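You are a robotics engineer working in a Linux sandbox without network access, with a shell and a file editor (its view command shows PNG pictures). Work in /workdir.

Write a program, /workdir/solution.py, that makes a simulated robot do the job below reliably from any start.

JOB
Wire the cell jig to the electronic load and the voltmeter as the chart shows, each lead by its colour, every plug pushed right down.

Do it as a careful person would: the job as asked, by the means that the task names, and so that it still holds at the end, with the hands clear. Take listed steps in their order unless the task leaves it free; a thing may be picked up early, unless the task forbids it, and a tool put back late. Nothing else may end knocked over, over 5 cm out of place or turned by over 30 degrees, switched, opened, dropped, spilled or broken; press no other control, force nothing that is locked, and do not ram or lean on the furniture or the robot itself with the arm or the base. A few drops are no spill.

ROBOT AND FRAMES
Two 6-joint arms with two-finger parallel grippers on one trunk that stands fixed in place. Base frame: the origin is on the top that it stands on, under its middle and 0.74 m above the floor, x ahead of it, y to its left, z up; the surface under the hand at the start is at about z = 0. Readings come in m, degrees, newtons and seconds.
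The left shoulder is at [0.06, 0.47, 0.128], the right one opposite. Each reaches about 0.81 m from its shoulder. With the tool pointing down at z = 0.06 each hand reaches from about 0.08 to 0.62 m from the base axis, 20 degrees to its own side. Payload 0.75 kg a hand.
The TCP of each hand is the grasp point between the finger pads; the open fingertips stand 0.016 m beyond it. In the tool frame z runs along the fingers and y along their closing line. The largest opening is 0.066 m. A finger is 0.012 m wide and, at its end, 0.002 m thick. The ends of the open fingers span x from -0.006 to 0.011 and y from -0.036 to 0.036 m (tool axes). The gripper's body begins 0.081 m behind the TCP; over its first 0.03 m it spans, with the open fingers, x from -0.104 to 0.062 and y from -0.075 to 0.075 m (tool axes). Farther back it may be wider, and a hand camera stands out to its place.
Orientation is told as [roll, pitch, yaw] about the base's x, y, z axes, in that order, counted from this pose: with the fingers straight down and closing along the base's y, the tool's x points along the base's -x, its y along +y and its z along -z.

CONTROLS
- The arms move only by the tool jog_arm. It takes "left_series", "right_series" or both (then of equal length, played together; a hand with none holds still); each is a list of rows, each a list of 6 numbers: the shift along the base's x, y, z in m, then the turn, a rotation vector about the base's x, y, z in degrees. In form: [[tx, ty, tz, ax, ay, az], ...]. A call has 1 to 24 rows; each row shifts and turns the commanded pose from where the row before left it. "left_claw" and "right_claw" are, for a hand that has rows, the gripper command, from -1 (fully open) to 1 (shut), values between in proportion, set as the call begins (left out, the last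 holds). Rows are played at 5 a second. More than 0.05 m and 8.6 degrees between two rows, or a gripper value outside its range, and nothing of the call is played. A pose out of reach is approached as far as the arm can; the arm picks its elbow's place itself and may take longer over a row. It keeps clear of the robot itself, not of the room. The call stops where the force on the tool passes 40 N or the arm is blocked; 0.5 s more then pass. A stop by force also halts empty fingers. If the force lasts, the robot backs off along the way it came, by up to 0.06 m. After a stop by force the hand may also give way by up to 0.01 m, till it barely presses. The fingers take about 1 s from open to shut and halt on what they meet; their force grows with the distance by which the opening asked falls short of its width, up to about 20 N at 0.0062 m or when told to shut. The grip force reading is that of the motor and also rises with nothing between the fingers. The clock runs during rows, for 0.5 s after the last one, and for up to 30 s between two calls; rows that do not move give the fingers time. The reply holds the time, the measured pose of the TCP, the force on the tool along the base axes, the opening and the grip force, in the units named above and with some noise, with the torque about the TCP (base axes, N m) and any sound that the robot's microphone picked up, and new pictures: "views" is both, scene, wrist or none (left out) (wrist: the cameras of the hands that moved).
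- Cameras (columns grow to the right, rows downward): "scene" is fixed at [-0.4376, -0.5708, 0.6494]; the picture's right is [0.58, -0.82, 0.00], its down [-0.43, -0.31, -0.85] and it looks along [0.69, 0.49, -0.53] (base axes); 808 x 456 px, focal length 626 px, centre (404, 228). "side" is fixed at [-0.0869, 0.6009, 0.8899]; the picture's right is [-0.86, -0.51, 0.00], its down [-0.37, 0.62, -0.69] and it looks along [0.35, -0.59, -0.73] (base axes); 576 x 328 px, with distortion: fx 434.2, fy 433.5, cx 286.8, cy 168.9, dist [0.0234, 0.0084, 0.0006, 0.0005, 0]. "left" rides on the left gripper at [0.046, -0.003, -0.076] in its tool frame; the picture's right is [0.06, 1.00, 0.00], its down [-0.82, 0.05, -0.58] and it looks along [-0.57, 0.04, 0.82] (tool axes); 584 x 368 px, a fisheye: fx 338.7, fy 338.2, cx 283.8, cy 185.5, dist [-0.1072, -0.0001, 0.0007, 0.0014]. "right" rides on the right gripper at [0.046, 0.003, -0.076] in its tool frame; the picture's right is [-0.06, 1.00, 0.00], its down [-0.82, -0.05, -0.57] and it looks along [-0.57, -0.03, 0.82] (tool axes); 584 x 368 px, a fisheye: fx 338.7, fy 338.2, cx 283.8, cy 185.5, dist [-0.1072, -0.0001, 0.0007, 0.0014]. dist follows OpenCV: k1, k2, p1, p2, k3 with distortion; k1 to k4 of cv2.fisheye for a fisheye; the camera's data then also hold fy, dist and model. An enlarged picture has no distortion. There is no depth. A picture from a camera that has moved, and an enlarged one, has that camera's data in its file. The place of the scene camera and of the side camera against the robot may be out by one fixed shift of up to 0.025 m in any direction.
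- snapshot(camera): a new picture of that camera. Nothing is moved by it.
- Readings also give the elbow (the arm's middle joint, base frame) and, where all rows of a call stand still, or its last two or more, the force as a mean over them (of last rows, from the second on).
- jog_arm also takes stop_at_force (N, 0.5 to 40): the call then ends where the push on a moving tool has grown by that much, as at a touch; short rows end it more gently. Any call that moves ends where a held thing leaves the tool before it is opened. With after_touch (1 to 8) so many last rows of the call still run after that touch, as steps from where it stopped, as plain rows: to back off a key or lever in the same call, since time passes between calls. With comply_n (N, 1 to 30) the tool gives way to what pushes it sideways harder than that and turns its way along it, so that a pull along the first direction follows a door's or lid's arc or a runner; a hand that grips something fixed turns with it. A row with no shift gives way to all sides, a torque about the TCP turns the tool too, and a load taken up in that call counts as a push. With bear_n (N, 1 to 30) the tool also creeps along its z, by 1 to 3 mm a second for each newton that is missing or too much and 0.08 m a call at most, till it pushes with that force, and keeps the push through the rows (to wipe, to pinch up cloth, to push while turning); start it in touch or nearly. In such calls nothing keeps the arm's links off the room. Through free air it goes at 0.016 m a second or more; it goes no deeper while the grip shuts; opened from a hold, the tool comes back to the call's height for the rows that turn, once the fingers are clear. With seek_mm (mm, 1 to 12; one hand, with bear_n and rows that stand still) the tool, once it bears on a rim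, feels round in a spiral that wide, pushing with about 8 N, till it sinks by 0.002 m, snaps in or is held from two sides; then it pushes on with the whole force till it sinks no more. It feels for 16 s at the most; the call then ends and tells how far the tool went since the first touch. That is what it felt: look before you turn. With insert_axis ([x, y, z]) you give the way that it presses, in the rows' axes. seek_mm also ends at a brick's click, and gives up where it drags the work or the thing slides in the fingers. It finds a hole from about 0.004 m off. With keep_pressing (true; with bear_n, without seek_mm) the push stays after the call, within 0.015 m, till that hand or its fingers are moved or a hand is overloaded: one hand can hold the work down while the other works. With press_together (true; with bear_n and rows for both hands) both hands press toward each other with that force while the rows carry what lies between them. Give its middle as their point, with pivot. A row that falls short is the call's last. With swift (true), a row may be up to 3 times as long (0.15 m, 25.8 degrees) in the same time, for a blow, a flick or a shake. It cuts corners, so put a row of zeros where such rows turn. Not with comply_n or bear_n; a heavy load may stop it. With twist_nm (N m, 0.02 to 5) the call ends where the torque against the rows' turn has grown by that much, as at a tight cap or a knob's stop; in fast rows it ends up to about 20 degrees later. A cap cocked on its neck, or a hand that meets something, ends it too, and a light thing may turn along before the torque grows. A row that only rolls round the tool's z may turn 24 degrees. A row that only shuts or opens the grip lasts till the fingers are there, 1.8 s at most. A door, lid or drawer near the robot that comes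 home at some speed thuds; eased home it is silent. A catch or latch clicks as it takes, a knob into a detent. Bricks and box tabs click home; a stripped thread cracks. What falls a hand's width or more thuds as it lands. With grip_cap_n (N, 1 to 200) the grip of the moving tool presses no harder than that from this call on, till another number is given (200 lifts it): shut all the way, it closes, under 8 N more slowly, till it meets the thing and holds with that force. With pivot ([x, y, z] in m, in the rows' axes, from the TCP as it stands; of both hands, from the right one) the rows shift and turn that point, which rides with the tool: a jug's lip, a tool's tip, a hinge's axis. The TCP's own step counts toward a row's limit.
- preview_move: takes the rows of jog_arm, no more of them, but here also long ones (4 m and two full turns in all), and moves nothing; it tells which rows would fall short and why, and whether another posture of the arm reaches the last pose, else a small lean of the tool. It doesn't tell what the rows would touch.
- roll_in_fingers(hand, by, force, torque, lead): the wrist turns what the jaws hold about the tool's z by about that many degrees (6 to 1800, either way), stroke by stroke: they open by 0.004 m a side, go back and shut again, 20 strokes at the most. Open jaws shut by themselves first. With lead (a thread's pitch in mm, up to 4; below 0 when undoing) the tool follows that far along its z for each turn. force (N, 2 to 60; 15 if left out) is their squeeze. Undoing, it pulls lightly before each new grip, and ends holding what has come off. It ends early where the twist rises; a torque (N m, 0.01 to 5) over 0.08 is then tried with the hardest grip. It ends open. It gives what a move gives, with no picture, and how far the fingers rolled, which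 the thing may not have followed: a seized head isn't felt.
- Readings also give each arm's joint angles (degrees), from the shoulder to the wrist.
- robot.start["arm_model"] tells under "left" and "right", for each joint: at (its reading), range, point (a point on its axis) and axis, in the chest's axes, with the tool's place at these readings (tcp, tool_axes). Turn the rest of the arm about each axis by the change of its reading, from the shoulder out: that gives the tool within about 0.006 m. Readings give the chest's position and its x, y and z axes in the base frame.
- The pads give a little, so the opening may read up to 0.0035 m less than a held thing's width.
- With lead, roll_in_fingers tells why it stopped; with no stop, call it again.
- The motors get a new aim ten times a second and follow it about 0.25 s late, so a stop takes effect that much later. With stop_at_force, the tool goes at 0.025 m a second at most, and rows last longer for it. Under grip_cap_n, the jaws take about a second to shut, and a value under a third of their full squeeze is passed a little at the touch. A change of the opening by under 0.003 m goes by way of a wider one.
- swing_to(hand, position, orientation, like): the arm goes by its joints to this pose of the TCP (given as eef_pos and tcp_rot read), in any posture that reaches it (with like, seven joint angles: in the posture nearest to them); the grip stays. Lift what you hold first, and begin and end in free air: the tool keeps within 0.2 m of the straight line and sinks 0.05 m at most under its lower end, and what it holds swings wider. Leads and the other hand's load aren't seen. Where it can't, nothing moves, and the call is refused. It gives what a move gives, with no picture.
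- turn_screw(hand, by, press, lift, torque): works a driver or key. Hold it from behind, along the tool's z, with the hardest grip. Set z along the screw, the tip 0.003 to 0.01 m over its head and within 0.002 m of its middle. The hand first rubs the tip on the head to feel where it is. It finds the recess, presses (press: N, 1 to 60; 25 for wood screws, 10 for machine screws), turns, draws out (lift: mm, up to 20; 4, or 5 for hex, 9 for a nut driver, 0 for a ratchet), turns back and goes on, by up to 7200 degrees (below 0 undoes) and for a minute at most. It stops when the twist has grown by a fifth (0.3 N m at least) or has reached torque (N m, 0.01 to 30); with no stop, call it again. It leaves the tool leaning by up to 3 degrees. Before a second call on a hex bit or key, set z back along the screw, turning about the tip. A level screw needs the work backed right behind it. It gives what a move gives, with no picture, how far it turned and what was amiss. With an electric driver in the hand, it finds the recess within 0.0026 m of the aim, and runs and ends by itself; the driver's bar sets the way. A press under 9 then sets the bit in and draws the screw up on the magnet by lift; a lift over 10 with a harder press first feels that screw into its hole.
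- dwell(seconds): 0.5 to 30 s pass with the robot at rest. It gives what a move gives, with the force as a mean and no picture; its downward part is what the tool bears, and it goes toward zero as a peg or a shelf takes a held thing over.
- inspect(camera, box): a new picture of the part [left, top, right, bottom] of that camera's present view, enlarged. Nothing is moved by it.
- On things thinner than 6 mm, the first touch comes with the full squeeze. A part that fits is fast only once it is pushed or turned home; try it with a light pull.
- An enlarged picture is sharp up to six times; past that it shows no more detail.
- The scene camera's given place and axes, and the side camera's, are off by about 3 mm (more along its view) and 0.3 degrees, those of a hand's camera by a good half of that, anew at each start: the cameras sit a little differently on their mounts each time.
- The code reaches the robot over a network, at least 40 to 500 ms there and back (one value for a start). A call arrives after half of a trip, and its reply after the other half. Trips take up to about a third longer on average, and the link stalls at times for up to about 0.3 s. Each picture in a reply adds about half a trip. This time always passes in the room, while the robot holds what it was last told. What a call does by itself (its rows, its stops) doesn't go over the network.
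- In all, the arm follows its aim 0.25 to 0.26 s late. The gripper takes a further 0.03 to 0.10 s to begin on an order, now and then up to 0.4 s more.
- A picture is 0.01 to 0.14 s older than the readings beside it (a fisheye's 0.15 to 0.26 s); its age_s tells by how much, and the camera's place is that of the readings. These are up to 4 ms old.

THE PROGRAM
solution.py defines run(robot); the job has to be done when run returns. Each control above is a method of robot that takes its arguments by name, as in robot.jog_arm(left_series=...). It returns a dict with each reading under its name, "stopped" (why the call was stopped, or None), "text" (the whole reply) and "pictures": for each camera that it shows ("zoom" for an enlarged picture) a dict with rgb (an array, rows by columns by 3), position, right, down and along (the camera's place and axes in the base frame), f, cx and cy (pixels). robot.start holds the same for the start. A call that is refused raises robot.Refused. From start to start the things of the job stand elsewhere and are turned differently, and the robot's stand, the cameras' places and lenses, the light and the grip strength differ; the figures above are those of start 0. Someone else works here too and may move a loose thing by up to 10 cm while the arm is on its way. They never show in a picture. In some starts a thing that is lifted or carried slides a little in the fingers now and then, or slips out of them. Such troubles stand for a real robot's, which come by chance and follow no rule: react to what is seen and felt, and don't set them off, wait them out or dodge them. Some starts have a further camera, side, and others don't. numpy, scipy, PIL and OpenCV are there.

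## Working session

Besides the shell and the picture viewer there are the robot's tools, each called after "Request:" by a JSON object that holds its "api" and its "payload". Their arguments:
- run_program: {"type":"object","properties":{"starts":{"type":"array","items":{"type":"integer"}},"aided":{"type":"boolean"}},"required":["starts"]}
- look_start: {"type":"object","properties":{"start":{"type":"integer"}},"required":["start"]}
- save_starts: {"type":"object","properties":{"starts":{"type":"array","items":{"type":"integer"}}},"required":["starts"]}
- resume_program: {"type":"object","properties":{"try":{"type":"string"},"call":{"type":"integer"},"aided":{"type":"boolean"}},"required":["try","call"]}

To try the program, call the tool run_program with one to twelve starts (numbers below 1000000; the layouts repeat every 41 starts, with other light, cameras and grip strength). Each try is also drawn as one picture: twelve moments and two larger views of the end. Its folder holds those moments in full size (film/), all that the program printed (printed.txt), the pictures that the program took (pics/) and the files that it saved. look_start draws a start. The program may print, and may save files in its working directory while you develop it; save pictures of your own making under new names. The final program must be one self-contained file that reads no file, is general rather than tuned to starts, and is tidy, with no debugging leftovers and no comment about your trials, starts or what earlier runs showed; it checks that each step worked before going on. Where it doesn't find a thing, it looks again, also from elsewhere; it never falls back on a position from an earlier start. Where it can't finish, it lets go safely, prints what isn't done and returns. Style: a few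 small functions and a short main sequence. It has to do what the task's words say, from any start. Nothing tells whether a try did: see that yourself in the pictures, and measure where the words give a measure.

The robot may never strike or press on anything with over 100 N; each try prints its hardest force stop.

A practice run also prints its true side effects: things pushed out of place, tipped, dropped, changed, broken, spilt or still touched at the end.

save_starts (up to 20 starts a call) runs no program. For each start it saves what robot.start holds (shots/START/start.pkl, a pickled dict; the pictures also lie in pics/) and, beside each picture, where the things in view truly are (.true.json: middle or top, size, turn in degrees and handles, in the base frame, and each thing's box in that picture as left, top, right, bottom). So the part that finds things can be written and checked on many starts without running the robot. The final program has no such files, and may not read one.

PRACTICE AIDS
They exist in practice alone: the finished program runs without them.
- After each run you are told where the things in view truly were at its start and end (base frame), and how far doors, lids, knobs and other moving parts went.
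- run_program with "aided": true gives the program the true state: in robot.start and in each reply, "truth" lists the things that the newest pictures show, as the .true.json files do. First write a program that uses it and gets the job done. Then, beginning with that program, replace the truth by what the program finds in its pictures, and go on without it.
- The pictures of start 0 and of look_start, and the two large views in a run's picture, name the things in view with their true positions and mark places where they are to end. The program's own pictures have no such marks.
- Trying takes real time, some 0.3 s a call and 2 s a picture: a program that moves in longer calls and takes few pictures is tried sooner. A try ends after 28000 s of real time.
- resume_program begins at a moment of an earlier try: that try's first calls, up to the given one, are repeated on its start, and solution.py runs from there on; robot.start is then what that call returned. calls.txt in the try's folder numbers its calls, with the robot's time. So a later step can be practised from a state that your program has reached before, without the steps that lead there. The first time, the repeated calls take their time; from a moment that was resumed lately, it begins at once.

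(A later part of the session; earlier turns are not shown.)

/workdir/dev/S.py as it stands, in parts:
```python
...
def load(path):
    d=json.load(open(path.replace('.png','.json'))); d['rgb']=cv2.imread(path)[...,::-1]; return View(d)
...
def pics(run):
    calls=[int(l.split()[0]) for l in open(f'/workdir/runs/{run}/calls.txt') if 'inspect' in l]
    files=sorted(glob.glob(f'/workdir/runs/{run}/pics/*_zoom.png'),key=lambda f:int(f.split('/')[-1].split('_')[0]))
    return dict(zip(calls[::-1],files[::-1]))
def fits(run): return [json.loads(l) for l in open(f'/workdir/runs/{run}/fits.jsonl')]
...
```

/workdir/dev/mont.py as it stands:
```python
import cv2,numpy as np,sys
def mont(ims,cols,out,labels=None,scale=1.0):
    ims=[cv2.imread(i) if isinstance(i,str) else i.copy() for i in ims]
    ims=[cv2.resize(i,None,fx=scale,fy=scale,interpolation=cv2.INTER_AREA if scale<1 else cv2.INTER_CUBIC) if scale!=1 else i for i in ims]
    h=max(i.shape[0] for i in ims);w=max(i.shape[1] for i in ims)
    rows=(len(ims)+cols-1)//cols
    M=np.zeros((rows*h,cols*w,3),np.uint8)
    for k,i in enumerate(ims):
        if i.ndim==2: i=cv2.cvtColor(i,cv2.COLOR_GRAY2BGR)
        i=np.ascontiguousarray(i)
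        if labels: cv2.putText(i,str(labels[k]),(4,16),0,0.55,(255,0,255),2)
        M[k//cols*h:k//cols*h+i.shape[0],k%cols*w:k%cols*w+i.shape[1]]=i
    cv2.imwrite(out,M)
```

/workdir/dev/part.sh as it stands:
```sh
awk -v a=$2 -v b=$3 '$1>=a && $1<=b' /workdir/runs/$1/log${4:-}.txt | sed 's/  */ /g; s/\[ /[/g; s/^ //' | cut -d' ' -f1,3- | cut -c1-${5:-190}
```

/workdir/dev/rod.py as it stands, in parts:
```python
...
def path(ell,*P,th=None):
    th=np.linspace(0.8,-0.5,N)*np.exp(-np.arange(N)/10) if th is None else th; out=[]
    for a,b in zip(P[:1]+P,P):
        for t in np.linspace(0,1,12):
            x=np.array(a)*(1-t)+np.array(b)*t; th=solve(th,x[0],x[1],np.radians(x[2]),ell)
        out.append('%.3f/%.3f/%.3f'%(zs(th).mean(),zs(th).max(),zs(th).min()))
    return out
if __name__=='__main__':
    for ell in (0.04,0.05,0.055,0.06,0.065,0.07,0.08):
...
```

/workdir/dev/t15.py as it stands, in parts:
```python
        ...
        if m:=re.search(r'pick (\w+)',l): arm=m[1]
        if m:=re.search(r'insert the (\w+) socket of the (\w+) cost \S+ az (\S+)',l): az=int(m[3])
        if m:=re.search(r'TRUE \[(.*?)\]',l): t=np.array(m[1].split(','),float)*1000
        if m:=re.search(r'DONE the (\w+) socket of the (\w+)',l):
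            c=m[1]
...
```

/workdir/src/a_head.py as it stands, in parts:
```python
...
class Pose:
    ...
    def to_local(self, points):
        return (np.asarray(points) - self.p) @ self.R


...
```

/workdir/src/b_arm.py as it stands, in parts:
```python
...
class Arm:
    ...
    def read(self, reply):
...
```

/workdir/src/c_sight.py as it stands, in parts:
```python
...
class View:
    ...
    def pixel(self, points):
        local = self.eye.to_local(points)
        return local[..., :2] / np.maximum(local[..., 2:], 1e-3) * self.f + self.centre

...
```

```bash
cd /workdir && cat src/c_sight.py; cat src/z_dev.py; cat dev/show.py dev/mkres.py dev/x6.py
```

```text
# ---------------------------------------------------------------- sight

# Plug frame: origin in the middle of the body, x toward the pin, z up when it lies on the bench.
BODY, ROUNDING = np.array([0.030, 0.0139, 0.0139]), 0.0024
TIP, TIP_RADIUS, PIN_RADIUS = 0.032, 0.0016, 0.002
BOOT_END, BOOT_RADII = 0.0253, (0.0045, 0.003)
GRAZING = 0.3  # a face seen at a smaller sine than this mirrors its surroundings
RING_RADIUS = 0.0096


class View:
    """A picture without distortion, and the pose of the camera that took it."""

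    def __init__(self, picture):
        self.rgb = picture["rgb"].astype(np.float32)
        self.f, self.centre = picture["f"], np.array([picture["cx"], picture["cy"]]) - 0.5
        axes = Rotation.from_matrix(np.transpose([picture[k] for k in ("right", "down", "along")]))
        self.eye = Pose(np.array(picture["position"]), axes.as_matrix())

    def pixel(self, points):
        local = self.eye.to_local(points)
        return local[..., :2] / np.maximum(local[..., 2:], 1e-3) * self.f + self.centre

    def holds(self, pixels):
        return np.all((pixels > 2) & (pixels < np.array(self.rgb.shape[1::-1]) - 3), axis=-1)

    def onto(self, point, height):
        """Where the line of sight through the point meets that height."""
        ray = point - self.eye.p
        return self.eye.p + ray * (height - self.eye.p[2]) / ray[2]

    def sample(self, pixels):
        columns, rows = np.moveaxis(pixels.astype(np.float32), -1, 0)
        return cv2.remap(self.rgb, columns, rows, cv2.INTER_CUBIC, borderMode=cv2.BORDER_REPLICATE).clip(0)


def tone(rgb, colour):
    """Grows with the likeness to a lead's colour; its differences hardly depend on the light."""
    r, g, b = np.moveaxis(np.log(rgb + 8), -1, 0)
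    if colour == "red":
        return r - g - 0.5 * np.maximum(g - b, 0)
    if colour == "yellow":
        return g - b - 2 * np.maximum(r - g - 0.2, 0)
    if colour == "blue":
        return b - (r + g) / 2
    return 0.6 * np.min([r, g, b], axis=0) - 1.6 * np.max([r, g, b], axis=0)


def circle(radius, count):
    angles = np.linspace(0, 2 * np.pi, count, endpoint=False)
    return radius * np.c_[np.cos(angles), np.sin(angles), np.zeros(count)]


class RingShape:
    """The coloured ring round a socket."""
    name = "ring"
    inside, outside = circle(0.007, 12), circle(0.0135, 12)
    headings, attitudes = [0], [np.eye(3)]
    slack, gloom, hidden = (20, 20, 20, 4, 4, 1), 0, 3

    @staticmethod
    def outline(eye):
        """Points of the outline as seen from the eye, their outward normals, and which are bare metal."""
        points = circle(RING_RADIUS, 90)
        return points, unit(np.cross(np.cross(UP, points), eye - points)), np.zeros(90, bool)


class PlugShape:
    """A banana plug: pin, rounded body and tapered boot."""
    name = "plug"
    inside = np.array([(x, y, 0) for x in (-11, -4, 4, 11) for y in (-4, 4)] + [(x, 0, 0) for x in (-18, -20, -22, -24)]) / 1000
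    outside = np.array([(x, s * y, 0) for x, y in ((-25, 9), (-11, 12), (0, 12), (11, 12), (20, 3), (23, 2)) for s in (-1, 1)]) / 1000
    headings, attitudes = range(0, 360, 10), [np.eye(3), about("x", 30), about("x", -30), about("y", 22), about("y", 45)]
    slack, gloom, hidden = (20, 20, 20, 5, 5, 30), 0, 0

    @staticmethod
    def body_outline(eye):
        corners = np.array(list(itertools.product((-1, 1), repeat=3))) * (BODY / 2 - ROUNDING)
        facing = eye * (np.abs(eye) - BODY / 2 > GRAZING * np.linalg.norm(eye))
        seen = (corners - facing) @ swing(UP, -facing)
        starts = corners[cv2.convexHull((seen[:, :2] / seen[:, 2:]).astype(np.float32), returnPoints=False)[:, 0]]
        ends = np.roll(starts, -1, axis=0)
        normals = unit(np.cross(starts - eye, ends - eye))
        normals *= np.sign(normals @ eye)[:, None]
        for a, b, normal, following in zip(starts, ends, normals, np.roll(normals, -1, axis=0)):
            for t in middles(np.linalg.norm(np.cross(b - a, unit(eye))) ** 0.5 * 110):
                yield a + t * (b - a) + ROUNDING * normal, normal
            for t in middles(3 * np.linalg.norm(following - normal)):
                between = unit(normal + t * (following - normal))
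                yield b + ROUNDING * between, between

    @classmethod
    def outline(cls, eye):
        axis, near = np.array([1.0, 0, 0]), unit(eye * [0, 1, 1])
        side = np.cross(axis, near)
        marks = [(point, normal, False) for point, normal in cls.body_outline(eye)
                 if abs(point @ side) > 1.1 * (PIN_RADIUS if normal[0] > 0 else BOOT_RADII[0])]
        for out in (-side, side):
            a, b = out * BOOT_RADII[0] - axis * BODY[0] / 2, out * BOOT_RADII[1] - axis * BOOT_END
            normal = unit(np.cross(a - eye, b - eye))
            marks += [(a + t * (b - a), normal * np.sign(normal @ out), False) for t in np.linspace(0.3, 0.85, 5)]
            for angle in (0.9, 1.0, 1.1):
                rim = BOOT_RADII[1] * (np.sin(angle) * out + np.cos(angle) * np.sign(eye[0] + BOOT_END) * near)
                marks.append((rim - axis * BOOT_END, unit(np.cross(side, eye - rim + axis * BOOT_END)), False))
            marks += [(axis * x + out * PIN_RADIUS, out, True) for x in np.linspace(0.021, 0.029, 5)]
        ball = axis * (TIP - TIP_RADIUS)
        for angle in np.linspace(-0.8, 0.8, 9):
            normal = np.cos(angle) * unit(np.cross(side, ball - eye)) + np.sin(angle) * side
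            marks.append((ball + TIP_RADIUS * normal, normal, True))
        return map(np.array, zip(*marks))


class HeldShape(PlugShape):
    """A plug in the hand: an edge against something dark is likely a finger's."""
    gloom = 0.4


def middles(count):
    """The middles of so many equal parts of 0..1."""
    return (np.arange(int(count)) + 0.5) / max(int(count), 1)


def match(view, shape, colour, plane, span):
    """Poses in a plane, up to `span` from its origin, where the picture has the shape's colour pattern."""
    cell = 0.0015
    steps = np.arange(-span - 0.03, span + 0.03, cell)
    grid = plane.to_base(np.stack(np.meshgrid(steps, steps, [0], indexing="ij"), axis=-1)[:, :, 0])
    pixels = view.pixel(grid)
    tones = cv2.GaussianBlur(tone(view.sample(pixels), colour), (0, 0), 0.6)
    usable = view.holds(pixels) & (np.linalg.norm(grid - plane.p, axis=-1) < span)
    relief = cv2.morphologyEx(tones, cv2.MORPH_TOPHAT, np.ones((17, 17), np.uint8))
    cells = np.argwhere(usable & (cv2.blur(relief, (9, 9)) > 0.1))
    scores = np.zeros(tones.shape + (len(shape.headings),))
    for k, angle in enumerate(shape.headings):
        inside, outside = (ndimage.map_coordinates(tones, (cells[:, None] + (points @ about("z", angle).T)[:, :2] / cell).T, order=1)
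                           for points in (shape.inside, shape.outside))
        contrast = np.sort(inside, axis=0)[shape.hidden:][:4].mean(axis=0) - np.sort(outside, axis=0)[-4:].mean(axis=0)
        scores[cells[:, 0], cells[:, 1], k] = contrast
    best = scores.max(axis=2)
    peaks = np.argwhere((best > 0.12) & (best == ndimage.maximum_filter(best, 17)))
    return [(Pose(grid[i, j], plane.R @ about("z", shape.headings[scores[i, j].argmax()])), best[i, j]) for i, j in peaks]


def edge_offsets(view, points, normals, metal, colour, reach, gloom):
    """How far outside each outline point the picture has edges (three each, 1 m for none); and pixels per metre."""
    pixels, across = view.pixel(points), (normals @ view.eye.R)[:, :2]
    scale = view.f / (view.eye.to_local(points)[:, 2] * np.linalg.norm(across, axis=1))
    across = unit(across)[:, None]
    half = int(2 * np.clip(reach * np.median(scale), 2.5, 60))
    steps = np.arange(-half - 6, half + 7) / 2
    line = pixels[:, None] + steps[:, None] * across
    profile = np.mean([view.sample(line + k * across[..., ::-1] * [-1, 1]) for k in (-1, 0, 1)], axis=0)
    tones, steps = tone(profile, colour), steps[6:-6]
    drop = np.where(metal[:, None], 0.4, tones[:, :-12] - tones[:, 12:]).clip(0, 0.4)
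    slope = np.linalg.norm(ndimage.gaussian_filter1d(profile, 2, axis=1, order=1), axis=2)
    before, here, after = slope[:, 5:-7], slope[:, 6:-6], slope[:, 7:-5]
    edge = (here >= before) & (here > after) & (drop > 0.15) & (here > 0.6 + 1.4 * metal[:, None])
    score = edge * here * drop / (profile.mean(axis=2)[:, 6:-6] + 20) * view.holds(pixels)[:, None]
    i, j = np.arange(len(points))[:, None], np.argsort(-score, axis=1)[:, :3]
    offsets = steps[j] + 0.25 * (before - after)[i, j] / np.minimum((before - 2 * here + after)[i, j], -1e-6)
    score, behind = score[i, j], profile[i, j + 12].max(axis=2)
    found = (score > 0.25 * score[:, :1]) & (behind > gloom * (np.percentile(behind[:, 0], 80) + 30))
    return np.where(found, offsets / scale[:, None], 1), np.median(scale)


def fit(view, shape, colour, guess, slack):
    """Lay the shape's outline on the picture's edges; gives its pose and the share of it that agrees.

    `slack` is how far it may shift along its axes (mm) and turn about them (degrees).
    Each round lets many trial steps settle on their nearest edges and takes the best.
    """
    pose, spread = guess, np.r_[np.divide(slack[:3], 1000), np.radians(slack[3:])]
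    prior, trials = np.diag(spread ** -2), np.random.default_rng(0).normal(size=(40, 6))
    for reach in np.minimum([5, 3, 1.5, 0.7, 0.3], max(slack[:2])) / 1000:
        points, normals, metal = shape.outline(pose.to_local(view.eye.p))
        offsets, scale = edge_offsets(view, pose.to_base(points), normals @ pose.R.T, metal, colour, reach, shape.gloom)
        noise, slopes = max(reach / 6, 0.5 / scale, 0.00008), np.c_[normals, np.cross(points, normals)]
        back = np.r_[pose.to_local(guess.p), np.radians(turn_between(pose.R, guess.R)) @ pose.R]
        steps = trials @ np.linalg.inv(np.linalg.cholesky(slopes.T @ slopes / len(points) / (reach / 4) ** 2 + prior))
        for width in noise * np.array([3, 2, 1.5, 1.5, 1.5]):
            moved = steps @ slopes.T
            gaps = offsets - moved[..., None]
            gaps = np.take_along_axis(gaps, np.abs(gaps).argmin(axis=2, keepdims=True), axis=2)
            weighted = (slopes * (width / 2 / (width ** 2 + gaps ** 2)) ** 2).swapaxes(1, 2)
            steps = np.linalg.solve(weighted @ slopes + prior, weighted @ (moved[..., None] + gaps) + prior @ back[:, None])[..., 0]
        agreement = np.mean(1 / (1 + (gaps / noise) ** 2), axis=(1, 2))
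        best = np.argmax(agreement - 0.01 * np.sum(((steps - back) / spread) ** 2, axis=1))
        pose = pose @ Pose(steps[best, :3], Rotation.from_rotvec(steps[best, 3:]).as_matrix())
    return pose, agreement[best]


def best_fit(view, shape, colour, guesses, slack):
    """The best fit from any of the guesses. In its rarer attitudes the shape has to fit clearly better."""
    best, bar = (guesses[0], 0), 0
    for (rarity, attitude), guess in itertools.product(enumerate(shape.attitudes), guesses):
        if bar < 0.75 - 0.03 * rarity:
            pose, agreement = fit(view, shape, colour, Pose(guess.p, guess.R @ attitude), slack)
            if agreement - 0.025 * rarity > bar:
                best, bar = (pose, agreement), agreement - 0.025 * rarity
    return best


def sightings(view, shape, colour, plane, span):
    """All that may be things of that shape and colour near a plane, as (pose, agreement)."""
    for guess, contrast in match(view, shape, colour, plane, span):
        if contrast > 0.25:
            found = best_fit(view, shape, colour, [guess], shape.slack); found[1] > 0.45 and note_fit(view, shape, found[0], contrast, found[1]); yield found; continue  #dev
            yield best_fit(view, shape, colour, [guess], shape.slack)


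def track(view, shape, colour, last, span, least, slack=None):
    """The present pose of a thing that was at `last`, give or take `span`."""
    matches = sorted(match(view, shape, colour, last, span), key=lambda item: -item[1]) if span else []
    beside = [last.shifted(view.eye.R @ step) for step in circle(0.007, 8 if span else 0)]
    pose, agreement = best_fit(view, shape, colour, [last] + [guess for guess, _ in matches[:4]] + beside, slack or shape.slack)
    if pose is not None: note_fit(view, shape, pose, 0, agreement); pose.q = agreement  #dev
    note("    track", shape.name, colour, "%.2f" % agreement, *([mm(pose.p), angles(pose), "moved", mm(pose.p - last.p)] if pose else []), level=2)  #dev
    if agreement < least:
        raise Setback(f"lost sight of the {colour} {shape.name}")
    return pose


def trace_cable(view, colour, start):
    """Poses along a cable, as far as it shows. It is followed from the start against its x axis."""
    bends = np.arange(-39, 40, 3)
    strips = np.array([[(-x, y, 0) for x in np.linspace(0.003, 0.03, 10)] for y in (-0.001, 0.001, -0.006, 0.006)])
    strips = np.array([strips.reshape(-1, 3) @ about("z", bend).T for bend in bends])
    course = [start]
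    while len(course) < 45:
        tones = tone(view.sample(view.pixel(course[-1].to_base(strips))), colour).reshape(len(bends), 4, -1)
        contrast = (tones[:, :2].mean(axis=1) - tones[:, 2:].max(axis=1)).clip(0)
        best = np.argmax(np.sqrt(contrast).mean(axis=1) * np.cos(np.radians(bends)))
        if np.median(contrast[best]) < 0.12 or not view.holds(view.pixel(course[-1].p)):
            break
        course.append(course[-1] @ level([0, 0, 0], bends[best]) @ level([-0.008, 0, 0]))
    return course[1:]


def is_crossed(view, colour, cable):
    """Whether something lies across a traced cable: its colour fails somewhere along the way."""
    band = np.array([[(x, y, 0) for y in np.linspace(-0.009, 0.009, 19)] for x in (0.006, 0.004, 0.002, 0)])
    tones = tone(view.sample(view.pixel(np.concatenate([pose.to_base(band) for pose in cable]))), colour)
    amounts = (tones[:, 4:-4] - np.median(tones[:, [0, -1]])).clip(0).sum(axis=1)
    return np.any(amounts[:-12] < 0.35 * np.median(amounts))


import json as _json, time as _time
np.set_printoptions(precision=1, suppress=True, linewidth=250)
_LOG = {}
_STATE = dict(setbacks=0, calls=0, t=0.0, truth=[])
def _file(name):
    if name not in _LOG: _LOG[name] = open(name, "w")
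    return _LOG[name]
def note(*a, level=1):
    s = " ".join(str(x) for x in a); _STATE["setbacks"] += s.startswith("SETBACK")
    print("%4d %6.1f %s" % (_STATE["calls"], _STATE["t"], s), file=_file("log2.txt"), flush=True)
    if level == 1: print("%4d %6.1f %s" % (_STATE["calls"], _STATE["t"], s), file=_file("log.txt"), flush=True)
def mm(v): return "[" + " ".join("%.1f" % (1000 * x) for x in np.ravel(v)) + "]"
def angles(pose): return "ypr[%.0f %.1f %.1f]" % tuple(Rotation.from_matrix(pose.R).as_euler("ZYX", degrees=True))
def note_move(arm, r, n):
    odd = r["stopped"] or r.get("heard") or abs(arm.angles(arm.pose) - arm.joints).max() > 20 or "short" in r["text"]
    note("    mv", arm.name[0], n, mm(arm.pose.p), "trail", mm(arm.pose.p - arm.aim.p), "F", arm.force, "w %.1f" % (1000 * arm.width), "q", arm.joints.round().astype(int), *(["!!", r["stopped"], r.get("heard"), [l for l in r["text"].split("\n") if "short" in l]] if odd else []), level=1 if odd else 2)
    print(_json.dumps(dict(n=_STATE["calls"], arm=arm.name, aim=arm.angles(arm.aim).tolist(), q=arm.angles(arm.pose).tolist(), F=arm.force.tolist(), M=r[arm.name + "_moment"])), file=_file("moves.jsonl"), flush=True)
def note_look(arm): pass
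def note_fit(view, shape, pose, contrast, agreement):
    print(_json.dumps(dict(n=_STATE["calls"], eye=view.eye.p.tolist(), shape=shape.__name__, p=pose.p.tolist(), R=pose.R.tolist(), c=float(contrast), q=float(agreement))), file=_file("fits.jsonl"), flush=True)
def true_plug(colour, near):
    T = [t for t in _STATE["truth"] if t["name"] == colour + " banana plug"]
    if not T: return ""
    t = min(T, key=lambda t: np.linalg.norm(np.subtract(t["centre"], near)))
    return "TRUE %s tilt %s" % (t["centre"], t.get("tilt"))
def true_lead(colour): return [(t["centre"], t["top_z"]) for t in _STATE["truth"] if t["name"] == colour + " test lead"]
class _Spy:
    def __init__(s, robot): s._r = robot; s.start = robot.start; s.Refused = robot.Refused
    def __getattr__(s, name):
        def call(**k):
            r = getattr(s._r, name)(**k); _STATE["calls"] += 1; _STATE["t"] = r.get("t", _STATE["t"])
            if r.get("truth"): _STATE["truth"] = r["truth"]
            return r
        return call
_run = run
def run(robot):
    t0 = _time.time()
    try: _run(_Spy(robot))
    finally: note("END wall %.0f cpu %.0f" % (_time.time() - t0, _time.process_time()))
import sys
from S import *
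from mont import mont
scale=0.6; cols=4; ims=[]; ns=[]
for a in sys.argv[1:]:
    if 'start' in a: run=a; F=fits(run); P=pics(run)
    elif a[0]=='s': scale=float(a[1:])
    elif a[0]=='c': cols=int(a[1:])
    else:
        lo,hi=(a.split('-')*2)[:2]
        for n in sorted(k for k in P if int(lo)<=k<=int(hi)):
            v=load(P[n]); im=v.rgb[...,::-1].astype(np.uint8).copy()
            for f in F:
                if f['n']==n: draw(im,v,globals()[f['shape']],Pose(np.array(f['p']),np.array(f['R'])))
            ims.append(im); ns.append(n)
mont(ims,min(cols,len(ims)),'/workdir/dev/v/a.png',ns,scale)
"""mkres.py RUN CALL -> dev/res.py with resumed(robot) giving the bench"""
import sys,re
run,call=sys.argv[1],int(sys.argv[2]); B={}; D=[]
for l in open(f'/workdir/runs/{run}/log.txt'):
    if int(l.split()[0])>call: break
    if m:=re.search(r'box (\w+) \[(.*?)\] (-?\d+)',l): B[m[1]]=([float(x)/1000 for x in m[2].split()],float(m[3]))
    if 'DONE' in l: D.append(l.split('DONE ')[1].strip())
open('/workdir/dev/res.py','w').write(f'''
def resumed(robot):
    s = dict(robot.start); s.update(robot.dwell(seconds=0.5))
    s["pictures"] = {{n: robot.snapshot(camera=n)["pictures"][n] for n in ("left", "right")}}
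    s.setdefault("arm_model", {{n: {{"point": [0, [0.06, k * 0.47, 0]]}} for n, k in (("left", 1), ("right", -1))}})
    robot.start = s
    bench = Bench(robot)
    for box in bench.boxes: box.pose = level(*{B}[box.name])
    for socket in bench.sockets: socket.plugged = socket.home = str(socket) in {D}
    return bench
def run(robot):
    bench = resumed(robot)
    for colour in sorted(COLOURS, key=lambda c: len(bench.free(c))): connect(bench, colour)
    for arm in bench.arms: park(arm)
''')
def lead(tag, colour):
    return tag + str([(t["centre"], t["top_z"]) for t in _STATE["truth"] if t["name"] == colour + " test lead"])
TRIALS = ((40,0.08,0.06,0,0), (60,0.08,0.06,0,0), (60,0.12,0.04,0,0), (60,0.08,0.06,0.08,0), (80,0.10,0.06,0.08,0), (40,0.14,0.02,0.05,0), (60,0.14,0.02,0.08,0), (0,0.08,0.08,0.1,45), (30,0.1,0.06,0.08,30), (0,0.14,0.0,0.03,0), (20,0.16,0.04,0,0))
COLOUR, ARM = "blue", 1
def run(robot):
    bench = resumed(robot); arm = bench.arms[ARM]; socket = bench.free(COLOUR)[0]
    ins = plan_insertion(bench, arm, socket, Style().pose())
    start = arm.aim; S = ins.glide(0.045, short=-0.025); A = bench.anchors(COLOUR)[0]; sg = np.sign(socket.place[1] - A[1])
    for nod, h, back, dy, roll in TRIALS:
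        P = upright(ins.ring, ins.azimuth, h, back)
        W = Pose(P.p + [0, sg * dy, 0], about("x", -sg * roll) @ P.R @ about("y", -nod)) @ ins.grip
        cost = strain(bench.obstacles(), arm, W)
        if cost > 30: note(nod, h, back, dy, roll, "unreachable"); continue
        arm.move(W, S)
        ins.grip = sight_held(arm, arm.look(WIDE), COLOUR, ins.grip); note(lead(f"{nod, h, back, dy, roll} {cost:.1f} ", COLOUR), show_grip(ins.grip))
        arm.move(start)
```

```bash
cd /workdir && ls runs/029_start1063 && sh dev/part.sh 029_start1063 171 296 "" 170 | head -120
```

```text
calls.txt
film
film.png
fits.jsonl
log.txt
log2.txt
moves.jsonl
pics
printed.txt
solution.py
171 ins q0.54 tip [0.6 0.1 -17.1] tilt [0.4 -0.3] held q0.34 tip[0.1 1.8 -3.2] ypr[-1 3.1 0.0] F [-1.6 3.3 4.2] TRUE [0.334, -0.322, 0.052] tilt 1
171 DONE the blue socket of the voltmeter
171 lead [([0.286, -0.185, 0.04], 0.104)]
180 plugs blue 1 [218.1 2.2 7.0] 80 q0.64
180 option the blue socket of the jig right 1.1 1.1
180 pick right cost 0.9 (126, 8, 7) [218.1 2.2 7.0]
183 lying q0.87 [233.5 7.4 0.7] ypr[83 -1.0 -0.6] fingertip at [-11.7 9.9 104.8] F [-3.8 -8.3 -0.1] TRUE [0.234, 0.005, 0.007] tilt 90
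183 pick right cost 0.7 (126, 8, 7) [233.5 7.4 7.0]
185 lying q0.86 [230.8 7.5 0.5] ypr[82 -1.5 -1.1] fingertip at [2.8 -9.2 54.6] F [1.2 1.7 5.3] TRUE [0.234, 0.005, 0.007] tilt 90
188 lying q0.86 [229.4 7.9 0.8] ypr[83 -1.4 -1.1] fingertip at [-0.3 -3.6 16.7] F [1.9 0.9 4.7] TRUE [0.234, 0.005, 0.007] tilt 90
190 lying q0.78 [228.9 7.9 0.9] ypr[83 -1.1 -0.7] fingertip at [0.0 0.3 -2.6] F [1.9 -0.3 5.7] TRUE [0.234, 0.005, 0.007] tilt 90
191 closed w 13.3 miss [0.0 0.3 -0.7]
192 mv r 7 [232.6 -6.8 83.6] trail [-4.3 -7.7 -16.1] F [3. 4.2 2.2] w 0.0 q [60 16 105 41 37 123] !! stopped in row 7 (right hand): the held thing left the tool; the comm
194 SETBACK the right arm did not get where it was sent
199 plugs blue 1 [216.3 -1.2 7.0] 85 q0.60
199 option the blue socket of the jig right 2.7 2.7
199 pick right cost 2.3 (121, 8, 7) [216.3 -1.2 7.0]
202 lying q0.88 [231.9 5.0 0.2] ypr[87 -1.0 -1.2] fingertip at [-7.6 7.7 107.8] F [-3.4 -7.4 -1.3] TRUE [0.231, 0.003, 0.007] tilt 90
202 pick right cost 2.1 (126, 8, 0) [231.9 5.0 7.0]
204 lying q0.85 [228.1 6.4 1.0] ypr[88 -1.7 -1.3] fingertip at [0.1 -4.3 54.5] F [0. 1.1 4. ] TRUE [0.231, 0.003, 0.007] tilt 90
207 lying q0.82 [226.8 6.2 1.2] ypr[88 -1.3 -1.4] fingertip at [0.9 -2.7 15.5] F [1.6 0.5 3.7] TRUE [0.231, 0.003, 0.007] tilt 90
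209 lying q0.76 [226.4 6.6 1.6] ypr[88 -1.1 -0.8] fingertip at [-0.2 0.5 -1.2] F [1.2 1.4 3.8] TRUE [0.231, 0.003, 0.007] tilt 90
210 closed w 12.9 miss [-0.2 0.5 0.8]
212 held q0.60 tip[-0.9 1.7 -1.7] ypr[-0 -0.0 -0.0]
212 insert the blue socket of the jig cost 0.2 az 5 easiest 0.3
214 ins q0.99 tip [-63.7 -15.9 46.6] tilt [-4.7 -2.2] held q0.46 tip[-0.9 1.7 -1.1] ypr[-0 1.3 -0.0] F [2.1 10.5 -3.6] TRUE [0.292, -0.165, 0.107] tilt 3
216 ins q0.99 tip [-48.7 -1.2 31.9] tilt [1.4 -0.4] held q0.37 tip[-0.9 1.7 -1.4] ypr[-0 0.1 -0.0] F [-0.8 -2.3 2.3] TRUE [0.302, -0.151, 0.093] tilt 4
222 ins q0.95 tip [3.0 5.0 10.7] tilt [0.4 0.2] held q0.32 tip[-0.9 1.7 -1.6] ypr[-0 0.8 -0.0] F [-0.5 1.5 4.4] TRUE [0.352, -0.142, 0.073] tilt 4
224 ins q0.81 tip [0.6 0.2 4.2] tilt [0.1 -0.1] held q0.33 tip[-0.9 1.7 -1.6] ypr[-0 0.8 -0.0] F [-0.8 -0.3 3.4] TRUE [0.351, -0.147, 0.066] tilt 3
226 ins q0.69 tip [1.3 0.9 0.1] tilt [0.3 0.1] held q0.26 tip[-0.9 1.7 -1.6] ypr[-0 0.8 -0.0] F [-1.5 -1.6 9.4] TRUE [0.351, -0.146, 0.062] tilt 4
228 ins q0.66 tip [1.0 0.7 0.1] tilt [-0.1 0.3] held q0.29 tip[-0.9 1.7 -1.6] ypr[-0 0.8 -0.0] F [1.7 10. -0.6] TRUE [0.351, -0.146, 0.062] tilt 3
230 ins q0.69 tip [0.8 0.5 0.1] tilt [0.3 0.1] held q0.29 tip[-0.9 1.7 -1.6] ypr[-0 0.8 -0.0] F [-1.3 -4.5 9.5] TRUE [0.351, -0.146, 0.062] tilt 4
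232 ins q0.68 tip [0.2 -0.0 0.1] tilt [-0. -0.] held q0.29 tip[-0.9 1.7 -1.6] ypr[-0 0.8 -0.0] F [1.7 1.3 0. ] TRUE [0.35, -0.147, 0.062] tilt 3
234 ins q0.61 tip [-1.9 0.1 -5.1] tilt [-0.2 0.1] held q0.28 tip[-0.9 1.8 -1.6] ypr[-0 0.8 -0.0] F [-1.1 3.3 6.3] TRUE [0.349, -0.147, 0.057] tilt 3
241 pushed [-9.1 -15.4 25.7] False
243 retry: regrip
252 pushed [-10.6 -17.8 25.4] False
254 ins q0.39 tip [-2.6 -0.1 -14.3] tilt [-5.2 -1.4] held q0.28 tip[0.3 1.9 -5.7] ypr[-0 3.7 0.3] F [-1.7 0.8 4.3] TRUE [0.352, -0.146, 0.048] tilt 4
254 retry: regrip
264 mv r 3 [339.3 -134.6 60.3] trail [6.5 0.1 20.2] F [-7.4 -11. 21.5] w 13.3 q [70 16 122 -81 48 128] !! None snap []
264 pushed [-7.4 -11. 21.5] True
266 ins q0.44 tip [-2.0 -0.0 -13.5] tilt [-5.2 -1.4] held q0.28 tip[-3.4 1.9 -4.7] ypr[-1 2.8 0.9] F [-4. -3.5 7.5] TRUE [0.352, -0.146, 0.048] tilt 4
266 retry: regrip
275 pushed [-11.3 -15.7 24.6] True
277 ins q0.41 tip [-0.9 -0.3 -14.8] tilt [-5.9 -1.7] held q0.16 tip[-3.9 1.9 -3.4] ypr[-1 3.2 1.5] F [-2.1 -2. 4. ] TRUE [0.351, -0.146, 0.047] tilt 3
277 retry: regrip
292 pushed [-2.7 -12.9 28.1] True
294 DONE the blue socket of the jig
294 lead [([0.35, -0.22, 0.052], 0.103)]
```

```bash
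cd /workdir && sh dev/part.sh 029_start2051 161 226 2 170 | grep -v track | head -100
```

```text
161 ins q0.62 tip [0.5 -0.1 -17.0] tilt [-1.1 -1. ] held q0.32 tip[-2.5 1.1 -3.1] ypr[-0 -0.4 0.0] F [-1.8 -1.6 0.5] TRUE [0.386, -0.209, 0.052] tilt 2
161 DONE the blue socket of the voltmeter
161 lead [([0.367, -0.054, 0.043], 0.102)]
162 mv r 1 [373.5 -219.6 60.4] trail [-2.7 -4.4 2.4] F [-1.8 -2.3 -0.9] w 27.9 q [58 9 131 -80 42 129]
163 mv r 4 [347.8 -218.6 79.4] trail [-1.0 -1.9 -0.0] F [5.2 7.4 -5.1] w 27.9 q [63 4 132 -76 47 127]
164 mv r 5 [303.7 -224.3 136.8] trail [-0.7 -5.0 -3.5] F [1.1 0.3 -6.3] w 27.9 q [71 -7 133 -64 57 116]
165 mv r 2 [303.3 -222.8 166.0] trail [-1.1 -3.5 -4.0] F [0.9 -0.4 -6.7] w 27.9 q [71 -10 129 -60 60 109]
166 mv r 13 [200.3 -328.3 342.7] trail [0.3 1.7 2.7] F [-1.1 0.6 -6.3] w 27.9 q [38 -20 89 8 121 42]
167 mv l 6 [300.1 168.3 342.3] trail [0.1 -1.6 2.3] F [-8.6 11.2 -12.5] w 65.9 q [-50 13 50 -4 119 -52]
168 plugs blue 0 [326.2 137.9 6.9] 93 q0.70
168 option the blue socket of the jig left 0.4 0.4
168 pick left cost 0.2 (126, -8, 0) [326.2 137.9 6.9]
169 mv l 14 [325.4 130.6 126.9] trail [-0.0 2.1 4.0] F [-8.3 13.3 -1.6] w 65.9 q [-60 37 61 20 113 37]
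170 lying q0.80 [318.7 138.9 5.3] ypr[96 -3.2 -0.6] fingertip at [7.4 -7.8 108.2] F [-8.3 13.3 -1.6] TRUE [0.317, 0.148, 0.008] tilt 92
170 pick left cost 0.2 (126, -8, 0) [321.7 141.0 6.9]
171 mv l 5 [318.9 125.4 71.4] trail [0.6 0.7 6.2] F [1.1 -3. 3.7] w 39.9 q [-62 42 64 20 108 32]
172 lying q0.81 [317.9 139.5 4.0] ypr[96 0.2 -1.2] fingertip at [-3.4 -1.7 55.0] F [1.1 -3. 3.7] TRUE [0.317, 0.148, 0.008] tilt 92
173 mv l 1 [319.0 125.3 70.8] trail [0.7 0.6 5.6] F [0.1 0.4 3.6] w 27.9 q [-62 42 64 20 108 32]
174 mv l 4 [316.4 128.8 34.0] trail [-2.3 0.9 -5.3] F [9.3 -16.1 -3.4] w 27.9 q [-61 42 70 18 99 29]
175 lying q0.73 [317.7 139.8 4.5] ypr[96 -0.4 -0.7] fingertip at [-0.4 1.2 16.5] F [9.3 -16.1 -3.4] TRUE [0.317, 0.148, 0.008] tilt 92
176 mv l 5 [317.3 131.7 13.4] trail [-1.2 0.5 4.5] F [-1.6 2.4 2.1] w 27.9 q [-61 44 72 18 96 28]
177 lying q0.69 [317.1 140.5 3.7] ypr[96 0.5 -0.3] fingertip at [1.9 -0.2 -3.9] F [-1.6 2.4 2.1] TRUE [0.317, 0.148, 0.008] tilt 92
178 mv l 1 [317.0 132.1 12.3] trail [-1.5 0.9 3.4] F [-2.1 4.8 2.1] w 13.0 q [-61 44 72 18 96 28]
178 closed w 13.0 miss [1.9 -0.2 -1.9]
179 mv l 6 [316.4 131.2 88.5] trail [-2.3 2.2 -10.4] F [0. 0.9 -6. ] w 13.0 q [-61 40 65 19 109 32]
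180 held q0.52 tip[1.1 1.2 -5.7] ypr[1 2.9 0.0]
180 insert the blue socket of the jig cost 0.4 az 5 easiest 0.3
181 mv l 18 [305.3 -52.0 122.0] trail [0.1 1.3 3.4] F [0.9 -2. 3.6] w 13.0 q [-82 43 61 58 79 -101]
182 ins q0.85 tip [-84.5 11.1 50.3] tilt [-1.8 0.3] held q0.55 tip[1.0 1.2 -5.6] ypr[1 3.7 0.0] F [0.9 -2. 3.6] TRUE [0.318, -0.046, 0.11] tilt 1
183 mv l 4 [330.0 -59.3 102.1] trail [-2.1 3.7 -1.1] F [-3.4 17.1 0.4] w 13.0 q [-80 48 57 60 78 -101]
184 ins q0.77 tip [-58.0 0.6 29.2] tilt [0.6 0.3] held q0.34 tip[1.1 1.2 -5.7] ypr[1 2.9 0.0] F [-3.4 17.1 0.4] TRUE [0.343, -0.053, 0.09] tilt 3
185 mv l 3 [346.6 -58.8 88.9] trail [-0.7 1.7 5.1] F [0.6 -2.5 3. ] w 13.0 q [-78 49 57 61 75 -102]
186 ins q0.88 tip [-41.3 -1.0 15.6] tilt [0.6 -0.3] held q0.41 tip[1.0 1.2 -6.0] ypr[1 2.7 0.0] F [0.6 -2.5 3. ] TRUE [0.359, -0.053, 0.077] tilt 3
187 mv l 4 [360.3 -59.4 103.1] trail [-3.7 0.7 -21.4] F [-0.2 -2.6 -6.4] w 13.0 q [-76 49 54 60 75 -97]
188 mv l 4 [388.7 -53.2 104.7] trail [-2.8 1.2 -2.2] F [-5.9 19.1 0.5] w 13.0 q [-73 50 53 60 73 -96]
189 mv l 3 [389.3 -54.6 84.5] trail [-0.4 -0.5 3.1] F [0.7 -3.2 4. ] w 13.0 q [-73 51 54 60 72 -98]
190 ins q0.96 tip [1.0 -1.7 10.0] tilt [-0.3 -0.5] held q0.41 tip[1.1 1.2 -6.0] ypr[1 2.7 0.0] F [0.7 -3.2 4. ] TRUE [0.401, -0.048, 0.072] tilt 2
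191 mv l 2 [388.7 -52.6 78.9] trail [0.1 0.2 2.8] F [1. -4.6 2.2] w 13.0 q [-73 51 55 61 71 -98]
192 ins q0.96 tip [0.9 0.6 4.3] tilt [-0.2 -0.1] held q0.37 tip[1.1 1.2 -6.0] ypr[1 2.7 0.0] F [1. -4.6 2.2] TRUE [0.401, -0.046, 0.067] tilt 2
193 mv l 4 [386.6 -53.2 70.6] trail [-1.2 0.3 2.8] F [-1.8 3.9 2.4] w 13.0 q [-74 52 55 61 71 -99]
194 ins q0.76 tip [-1.3 0.0 -3.7] tilt [0.1 0.1] held q0.30 tip[1.1 1.2 -6.0] ypr[1 2.7 0.0] F [-1.8 3.9 2.4] TRUE [0.399, -0.047, 0.059] tilt 2
195 mv l 3 [386.5 -53.7 69.2] trail [-2.0 -0.5 5.2] F [-1. -2.1 6.7] w 13.0 q [-74 52 55 61 71 -99]
196 mv l 3 [386.1 -53.4 67.6] trail [-2.7 -0.7 7.5] F [-1.8 3.1 6.7] w 13.0 q [-74 52 56 62 71 -100]
197 mv l 2 [386.5 -53.6 64.0] trail [-3.3 0.7 5.1] F [-6.4 19.8 6.1] w 13.0 q [-74 53 55 61 71 -100]
198 mv l 4 [386.4 -53.6 63.7] trail [-3.4 0.2 -0.6] F [1. -12.7 4.5] w 13.0 q [-74 53 55 62 71 -100]
199 mv l 8 [386.4 -53.4 62.4] trail [-3.2 -1.2 14.4] F [-4.4 4. 12.5] w 13.0 q [-74 52 56 62 70 -101]
200 mv l 2 [386.7 -53.8 61.3] trail [-3.7 0.1 14.5] F [-10.8 22. 13.3] w 13.0 q [-74 53 56 62 71 -101]
201 mv l 2 [386.7 -53.7 61.2] trail [-3.3 -1.3 15.4] F [-8.6 15.2 13.5] w 13.0 q [-74 53 56 62 71 -101]
202 mv l 4 [387.2 -53.7 59.6] trail [-2.6 -2.0 21.0] F [-8.4 14.4 16. ] w 13.0 q [-74 53 56 61 70 -100]
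203 mv l 3 [387.1 -53.8 59.0] trail [-1.6 -2.0 24.3] F [-5.6 6. 16.1] w 13.0 q [-74 53 56 61 70 -100]
204 mv l 3 [387.4 -54.3 58.3] trail [-1.4 -3.2 27.6] F [-7.7 9.9 20.5] w 13.1 q [-74 53 56 62 70 -100] !! None snap []
204 pushed [-7.7 9.9 20.5] True
205 mv l 5 [388.3 -53.8 59.3] trail [1.0 0.7 3.8] F [-2.2 13.6 3.5] w 13.1 q [-73 53 54 60 71 -99]
206 ins q0.49 tip [-0.4 0.0 -15.2] tilt [-1. 1.] held q0.30 tip[1.4 1.2 -6.0] ypr[1 2.7 0.0] F [-2.2 13.6 3.5] TRUE [0.4, -0.048, 0.047] tilt 1
206 retry: regrip
207 mv l 1 [388.2 -53.9 59.5] trail [0.9 0.6 4.0] F [-0.8 1.3 0.2] w 28.1 q [-73 53 54 60 71 -99]
208 mv l 3 [384.0 -52.1 54.3] trail [1.1 0.1 -5.3] F [4.3 -11.8 -1.7] w 28.1 q [-74 53 55 60 71 -100]
209 mv l 4 [383.2 -50.9 54.5] trail [-0.5 2.2 -14.4] F [4.3 -15.8 -4.5] w 28.1 q [-74 53 55 60 72 -100]
210 mv l 4 [383.6 -52.6 58.3] trail [-1.8 2.1 -19.4] F [0.2 0.6 -5.8] w 28.1 q [-74 53 55 60 72 -99]
211 mv l 1 [383.6 -53.8 59.4] trail [-1.8 0.9 -18.3] F [3.7 -12.6 0. ] w 12.9 q [-74 53 55 60 71 -99]
212 mv l 11 [383.3 -53.6 59.1] trail [-1.1 -0.5 3.9] F [0.7 1.9 3.1] w 12.9 q [-74 53 56 60 71 -100]
213 mv l 2 [383.5 -53.8 59.2] trail [-2.1 1.1 5.2] F [-5.3 18.3 4.4] w 12.9 q [-74 53 55 60 71 -99]
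214 mv l 3 [383.5 -53.8 59.2] trail [-1.8 1.3 9.2] F [-3.7 10.1 7.8] w 12.9 q [-74 53 55 60 71 -99]
215 mv l 3 [383.5 -54.0 57.7] trail [-2.0 1.1 11.7] F [-9.8 19.9 11.5] w 12.9 q [-74 53 55 60 71 -99]
216 mv l 4 [383.3 -54.0 57.5] trail [-1.7 -0.5 17.9] F [-4.5 5.5 13.2] w 12.9 q [-74 53 55 60 71 -100]
217 mv l 3 [383.5 -54.1 57.6] trail [-2.0 -0.5 21.1] F [-9.1 18.4 15.3] w 12.9 q [-74 53 54 60 71 -99]
218 mv l 3 [383.6 -54.3 57.5] trail [-2.0 -0.8 23.7] F [-9.9 18.7 17.8] w 13.0 q [-74 54 54 60 71 -99]
219 mv l 4 [383.9 -54.5 57.5] trail [-2.0 -0.1 17.1] F [-5.8 1.9 15.6] w 13.1 q [-74 53 54 60 71 -99]
220 mv l 7 [383.9 -54.7 56.9] trail [-0.7 -1.9 29.4] F [-9. 11.7 21. ] w 13.1 q [-74 53 55 60 71 -99]
221 mv l 3 [384.0 -54.8 56.3] trail [-1.0 -2.9 31.9] F [-11.3 26.6 23.7] w 13.1 q [-74 54 55 60 71 -99]
221 pushed [-11.3 26.6 23.7] True
222 mv l 5 [384.6 -54.4 56.9] trail [0.7 0.6 3.4] F [-3.3 12.7 2.5] w 13.1 q [-73 54 53 58 72 -98]
223 ins q0.51 tip [-0.7 0.0 -16.2] tilt [-2.7 1. ] held q0.33 tip[3.0 1.2 -1.5] ypr[1 2.6 0.2] F [-3.3 12.7 2.5] TRUE [0.401, -0.048, 0.047] tilt 2
223 DONE the blue socket of the jig
223 lead [([0.386, -0.097, 0.052], 0.099)]
224 mv l 1 [384.5 -54.5 57.4] trail [0.6 0.5 3.9] F [-0.2 1.5 0.6] w 28.1 q [-73 54 53 58 72 -98]
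225 mv l 4 [355.4 -54.3 56.0] trail [-1.8 0.3 -14.3] F [5.8 -19.4 -5.7] w 28.1 q [-76 52 58 60 73 -102]
226 mv l 5 [310.8 -57.8 114.1] trail [-1.6 2.1 -16.9] F [0.5 -0.7 -6.3] w 28.1 q [-81 46 58 59 80 -98]
```

```bash
cd /workdir/dev && python show.py 029_start2051 182-223 s0.5 c4
```

```text
(no output)
```

View /workdir/dev/v/a.png

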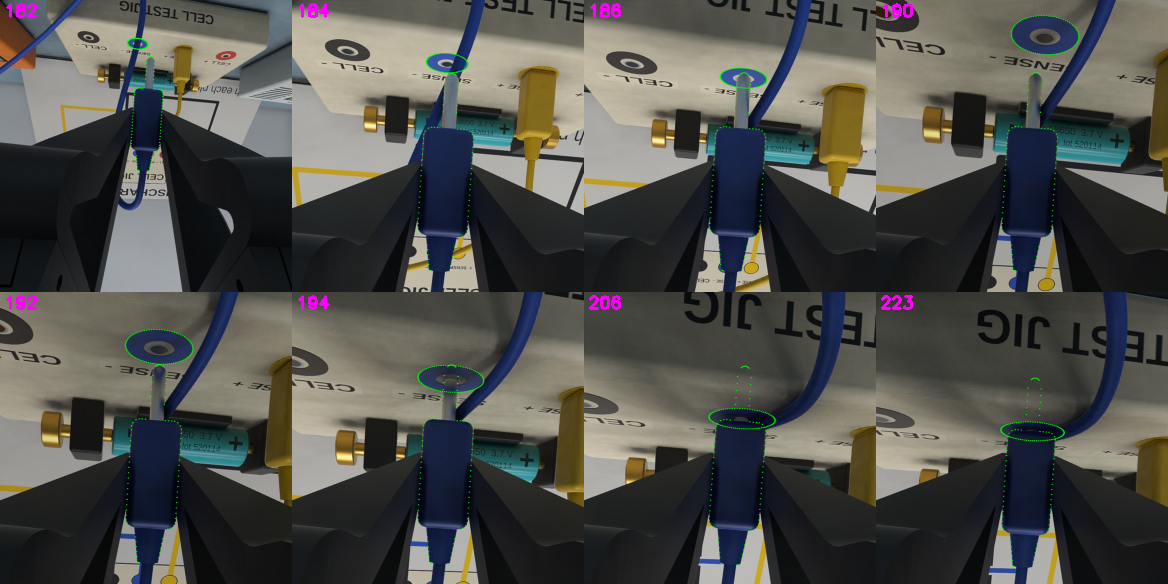

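```bash
cd /workdir/dev && cat S.py mont.py && which gcc cc g++ clang; ls ../runs | cut -d_ -f1 | uniq -c | tail -12
cat > t16.py <<'E'
"""contact sheet of the look before each first push"""
import sys,re,glob,os
from S import *
def insertions(run):
    L=open(f'/workdir/runs/{run}/log.txt').read().split('\n'); done={}; out=[]; cur=None
    for l in L:
        if not l.strip(): continue
        n=int(l.split()[0])
        if m:=re.search(r'insert the (\w+) socket of the (\w+) cost \S+ az (\S+)',l): cur=dict(run=run,colour=m[1],box=m[2],az=int(m[3]),second=done.get(m[1],0),looks=[],n=n,pushed=None); out.append(cur)
        if cur and (m:=re.search(r' ins q(\S+) tip \[(.*?)\]',l)): cur['looks'].append((n,float(m[1]),[float(x) for x in m[2].split()],l))
        if cur and 'pushed' in l and not cur['pushed']: cur['pushed']=n
        if m:=re.search(r'DONE the (\w+)',l): done[m[1]]=1; cur['done']=n
    return [o for o in out if o['pushed']]
if __name__=='__main__':
    I=[i for r in sys.argv[1].split(',') for d in sorted(glob.glob(f'/workdir/runs/{r}_start*')) for i in insertions(os.path.basename(d))]
    I=[i for i in I if eval(sys.argv[2],i)]
    I.sort(key=lambda i:(i['colour'],i['box'],i['second']))
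    ims=[]
    for i in I:
        n=[l[0] for l in i['looks'] if l[0]<i['pushed']][-1]
        v=load(pics(i['run'])[n]); f=[f for f in fits(i['run']) if f['n']==n and f['shape']=='RingShape'][-1]
        c=v.pixel(np.array(f['p'])); s=v.f/v.eye.to_local(f['p'])[2]*0.032
        M=np.array([[60/s,0,60-60/s*c[0]],[0,60/s,36-60/s*c[1]]])
        im=cv2.warpAffine(cv2.GaussianBlur(v.rgb,(0,0),1),M,(120,84))[::-1,::-1,::-1].astype(np.uint8).copy()
        cv2.putText(im,f"{i['box'][0]}{i['second']+1} {i['run'][1:3]}/{i['run'][9:]}",(1,9),0,0.33,(255,0,255),1); ims.append(im)
    while len(ims)%12: ims.append(ims[0]*0)
    cv2.imwrite('v/a.png',np.vstack([np.hstack(ims[k:k+12]) for k in range(0,len(ims),12)]))
E
python t16.py 021,024,025,029 "colour=='blue'"
```

```text
import glob,json,cv2,numpy as np
np.set_printoptions(precision=4, suppress=True, linewidth=200)
for _f in sorted(glob.glob('/workdir/src/[a-y]_*.py')): exec(compile(open(_f).read(),_f,'exec'))
def load(path):
    d=json.load(open(path.replace('.png','.json'))); d['rgb']=cv2.imread(path)[...,::-1]; return View(d)
BGR=dict(red=(0,0,255),yellow=(0,255,255),blue=(255,80,0),black=(255,255,255))
def draw(im,v,shape,pose,col=(0,255,0),k=1):
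    X,N,m=shape.outline(pose.to_local(v.eye.p))
    for q in v.pixel(pose.to_base(X)):
        if abs(q).max()<5000: cv2.circle(im,tuple(np.round(((q+.5)*k-.5)*16).astype(int).tolist()),10,col,-1,cv2.LINE_AA,4)
def note(*a,**k): pass
note_fit=note_move=note_look=true_plug=note
def mm(v): return "[" + " ".join("%.1f" % (1000 * x) for x in np.ravel(v)) + "]"
def angles(pose): return "ypr[%.0f %.1f %.1f]" % tuple(Rotation.from_matrix(pose.R).as_euler("ZYX", degrees=True))
def pics(run):
    calls=[int(l.split()[0]) for l in open(f'/workdir/runs/{run}/calls.txt') if 'inspect' in l]
    files=sorted(glob.glob(f'/workdir/runs/{run}/pics/*_zoom.png'),key=lambda f:int(f.split('/')[-1].split('_')[0]))
    return dict(zip(calls[::-1],files[::-1]))
def fits(run): return [json.loads(l) for l in open(f'/workdir/runs/{run}/fits.jsonl')]
def crop(v,shape,pose,colour,label='',w=200,h=380,span=0.075):
    c=v.pixel(pose.p+pose.R[:,0]*0.003); k=h/(v.f/v.eye.to_local(pose.p)[2]*span)
    M=np.array([[k,0,w/2-c[0]*k],[0,k,h/2-c[1]*k]])
    im=cv2.warpAffine((255*(v.rgb[...,::-1]/255)**0.6).astype(np.uint8),M,(w,h),flags=cv2.INTER_CUBIC)
    X,N,m=shape.outline(pose.to_local(v.eye.p))
    o,s=edge_offsets(v,pose.to_base(X),N@pose.R.T,m,colour,0.0005,shape.gloom); o=abs(o).min(1); f=o<1
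    for q,oo,ff in zip(v.pixel(pose.to_base(X)),o,f):
        q=M@np.r_[q,1]
        if abs(q).max()<3000: cv2.circle(im,tuple(np.round(q*16).astype(int).tolist()),14,(0,0,255) if not ff else (0,255,0) if abs(oo)<0.00015 else (0,255,255),-1,cv2.LINE_AA,4)
    cv2.putText(im,label,(2,14),0,0.42,(255,0,255),1)
    return im
import cv2,numpy as np,sys
def mont(ims,cols,out,labels=None,scale=1.0):
    ims=[cv2.imread(i) if isinstance(i,str) else i.copy() for i in ims]
    ims=[cv2.resize(i,None,fx=scale,fy=scale,interpolation=cv2.INTER_AREA if scale<1 else cv2.INTER_CUBIC) if scale!=1 else i for i in ims]
    h=max(i.shape[0] for i in ims);w=max(i.shape[1] for i in ims)
    rows=(len(ims)+cols-1)//cols
    M=np.zeros((rows*h,cols*w,3),np.uint8)
    for k,i in enumerate(ims):
        if i.ndim==2: i=cv2.cvtColor(i,cv2.COLOR_GRAY2BGR)
        i=np.ascontiguousarray(i)
        if labels: cv2.putText(i,str(labels[k]),(4,16),0,0.55,(255,0,255),2)
        M[k//cols*h:k//cols*h+i.shape[0],k%cols*w:k%cols*w+i.shape[1]]=i
    cv2.imwrite(out,M)
      1 018
      1 019
      6 020
     12 021
     12 022
      1 023
     12 024
     12 025
      1 026
      1 027
      1 028
     12 029which: no gcc in (/usr/local/sbin:/usr/local/bin:/usr/sbin:/usr/bin:/sbin:/bin)
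which: no cc in (/usr/local/sbin:/usr/local/bin:/usr/sbin:/usr/bin:/sbin:/bin)
which: no g++ in (/usr/local/sbin:/usr/local/bin:/usr/sbin:/usr/bin:/sbin:/bin)
which: no clang in (/usr/local/sbin:/usr/local/bin:/usr/sbin:/usr/bin:/sbin:/bin)
```

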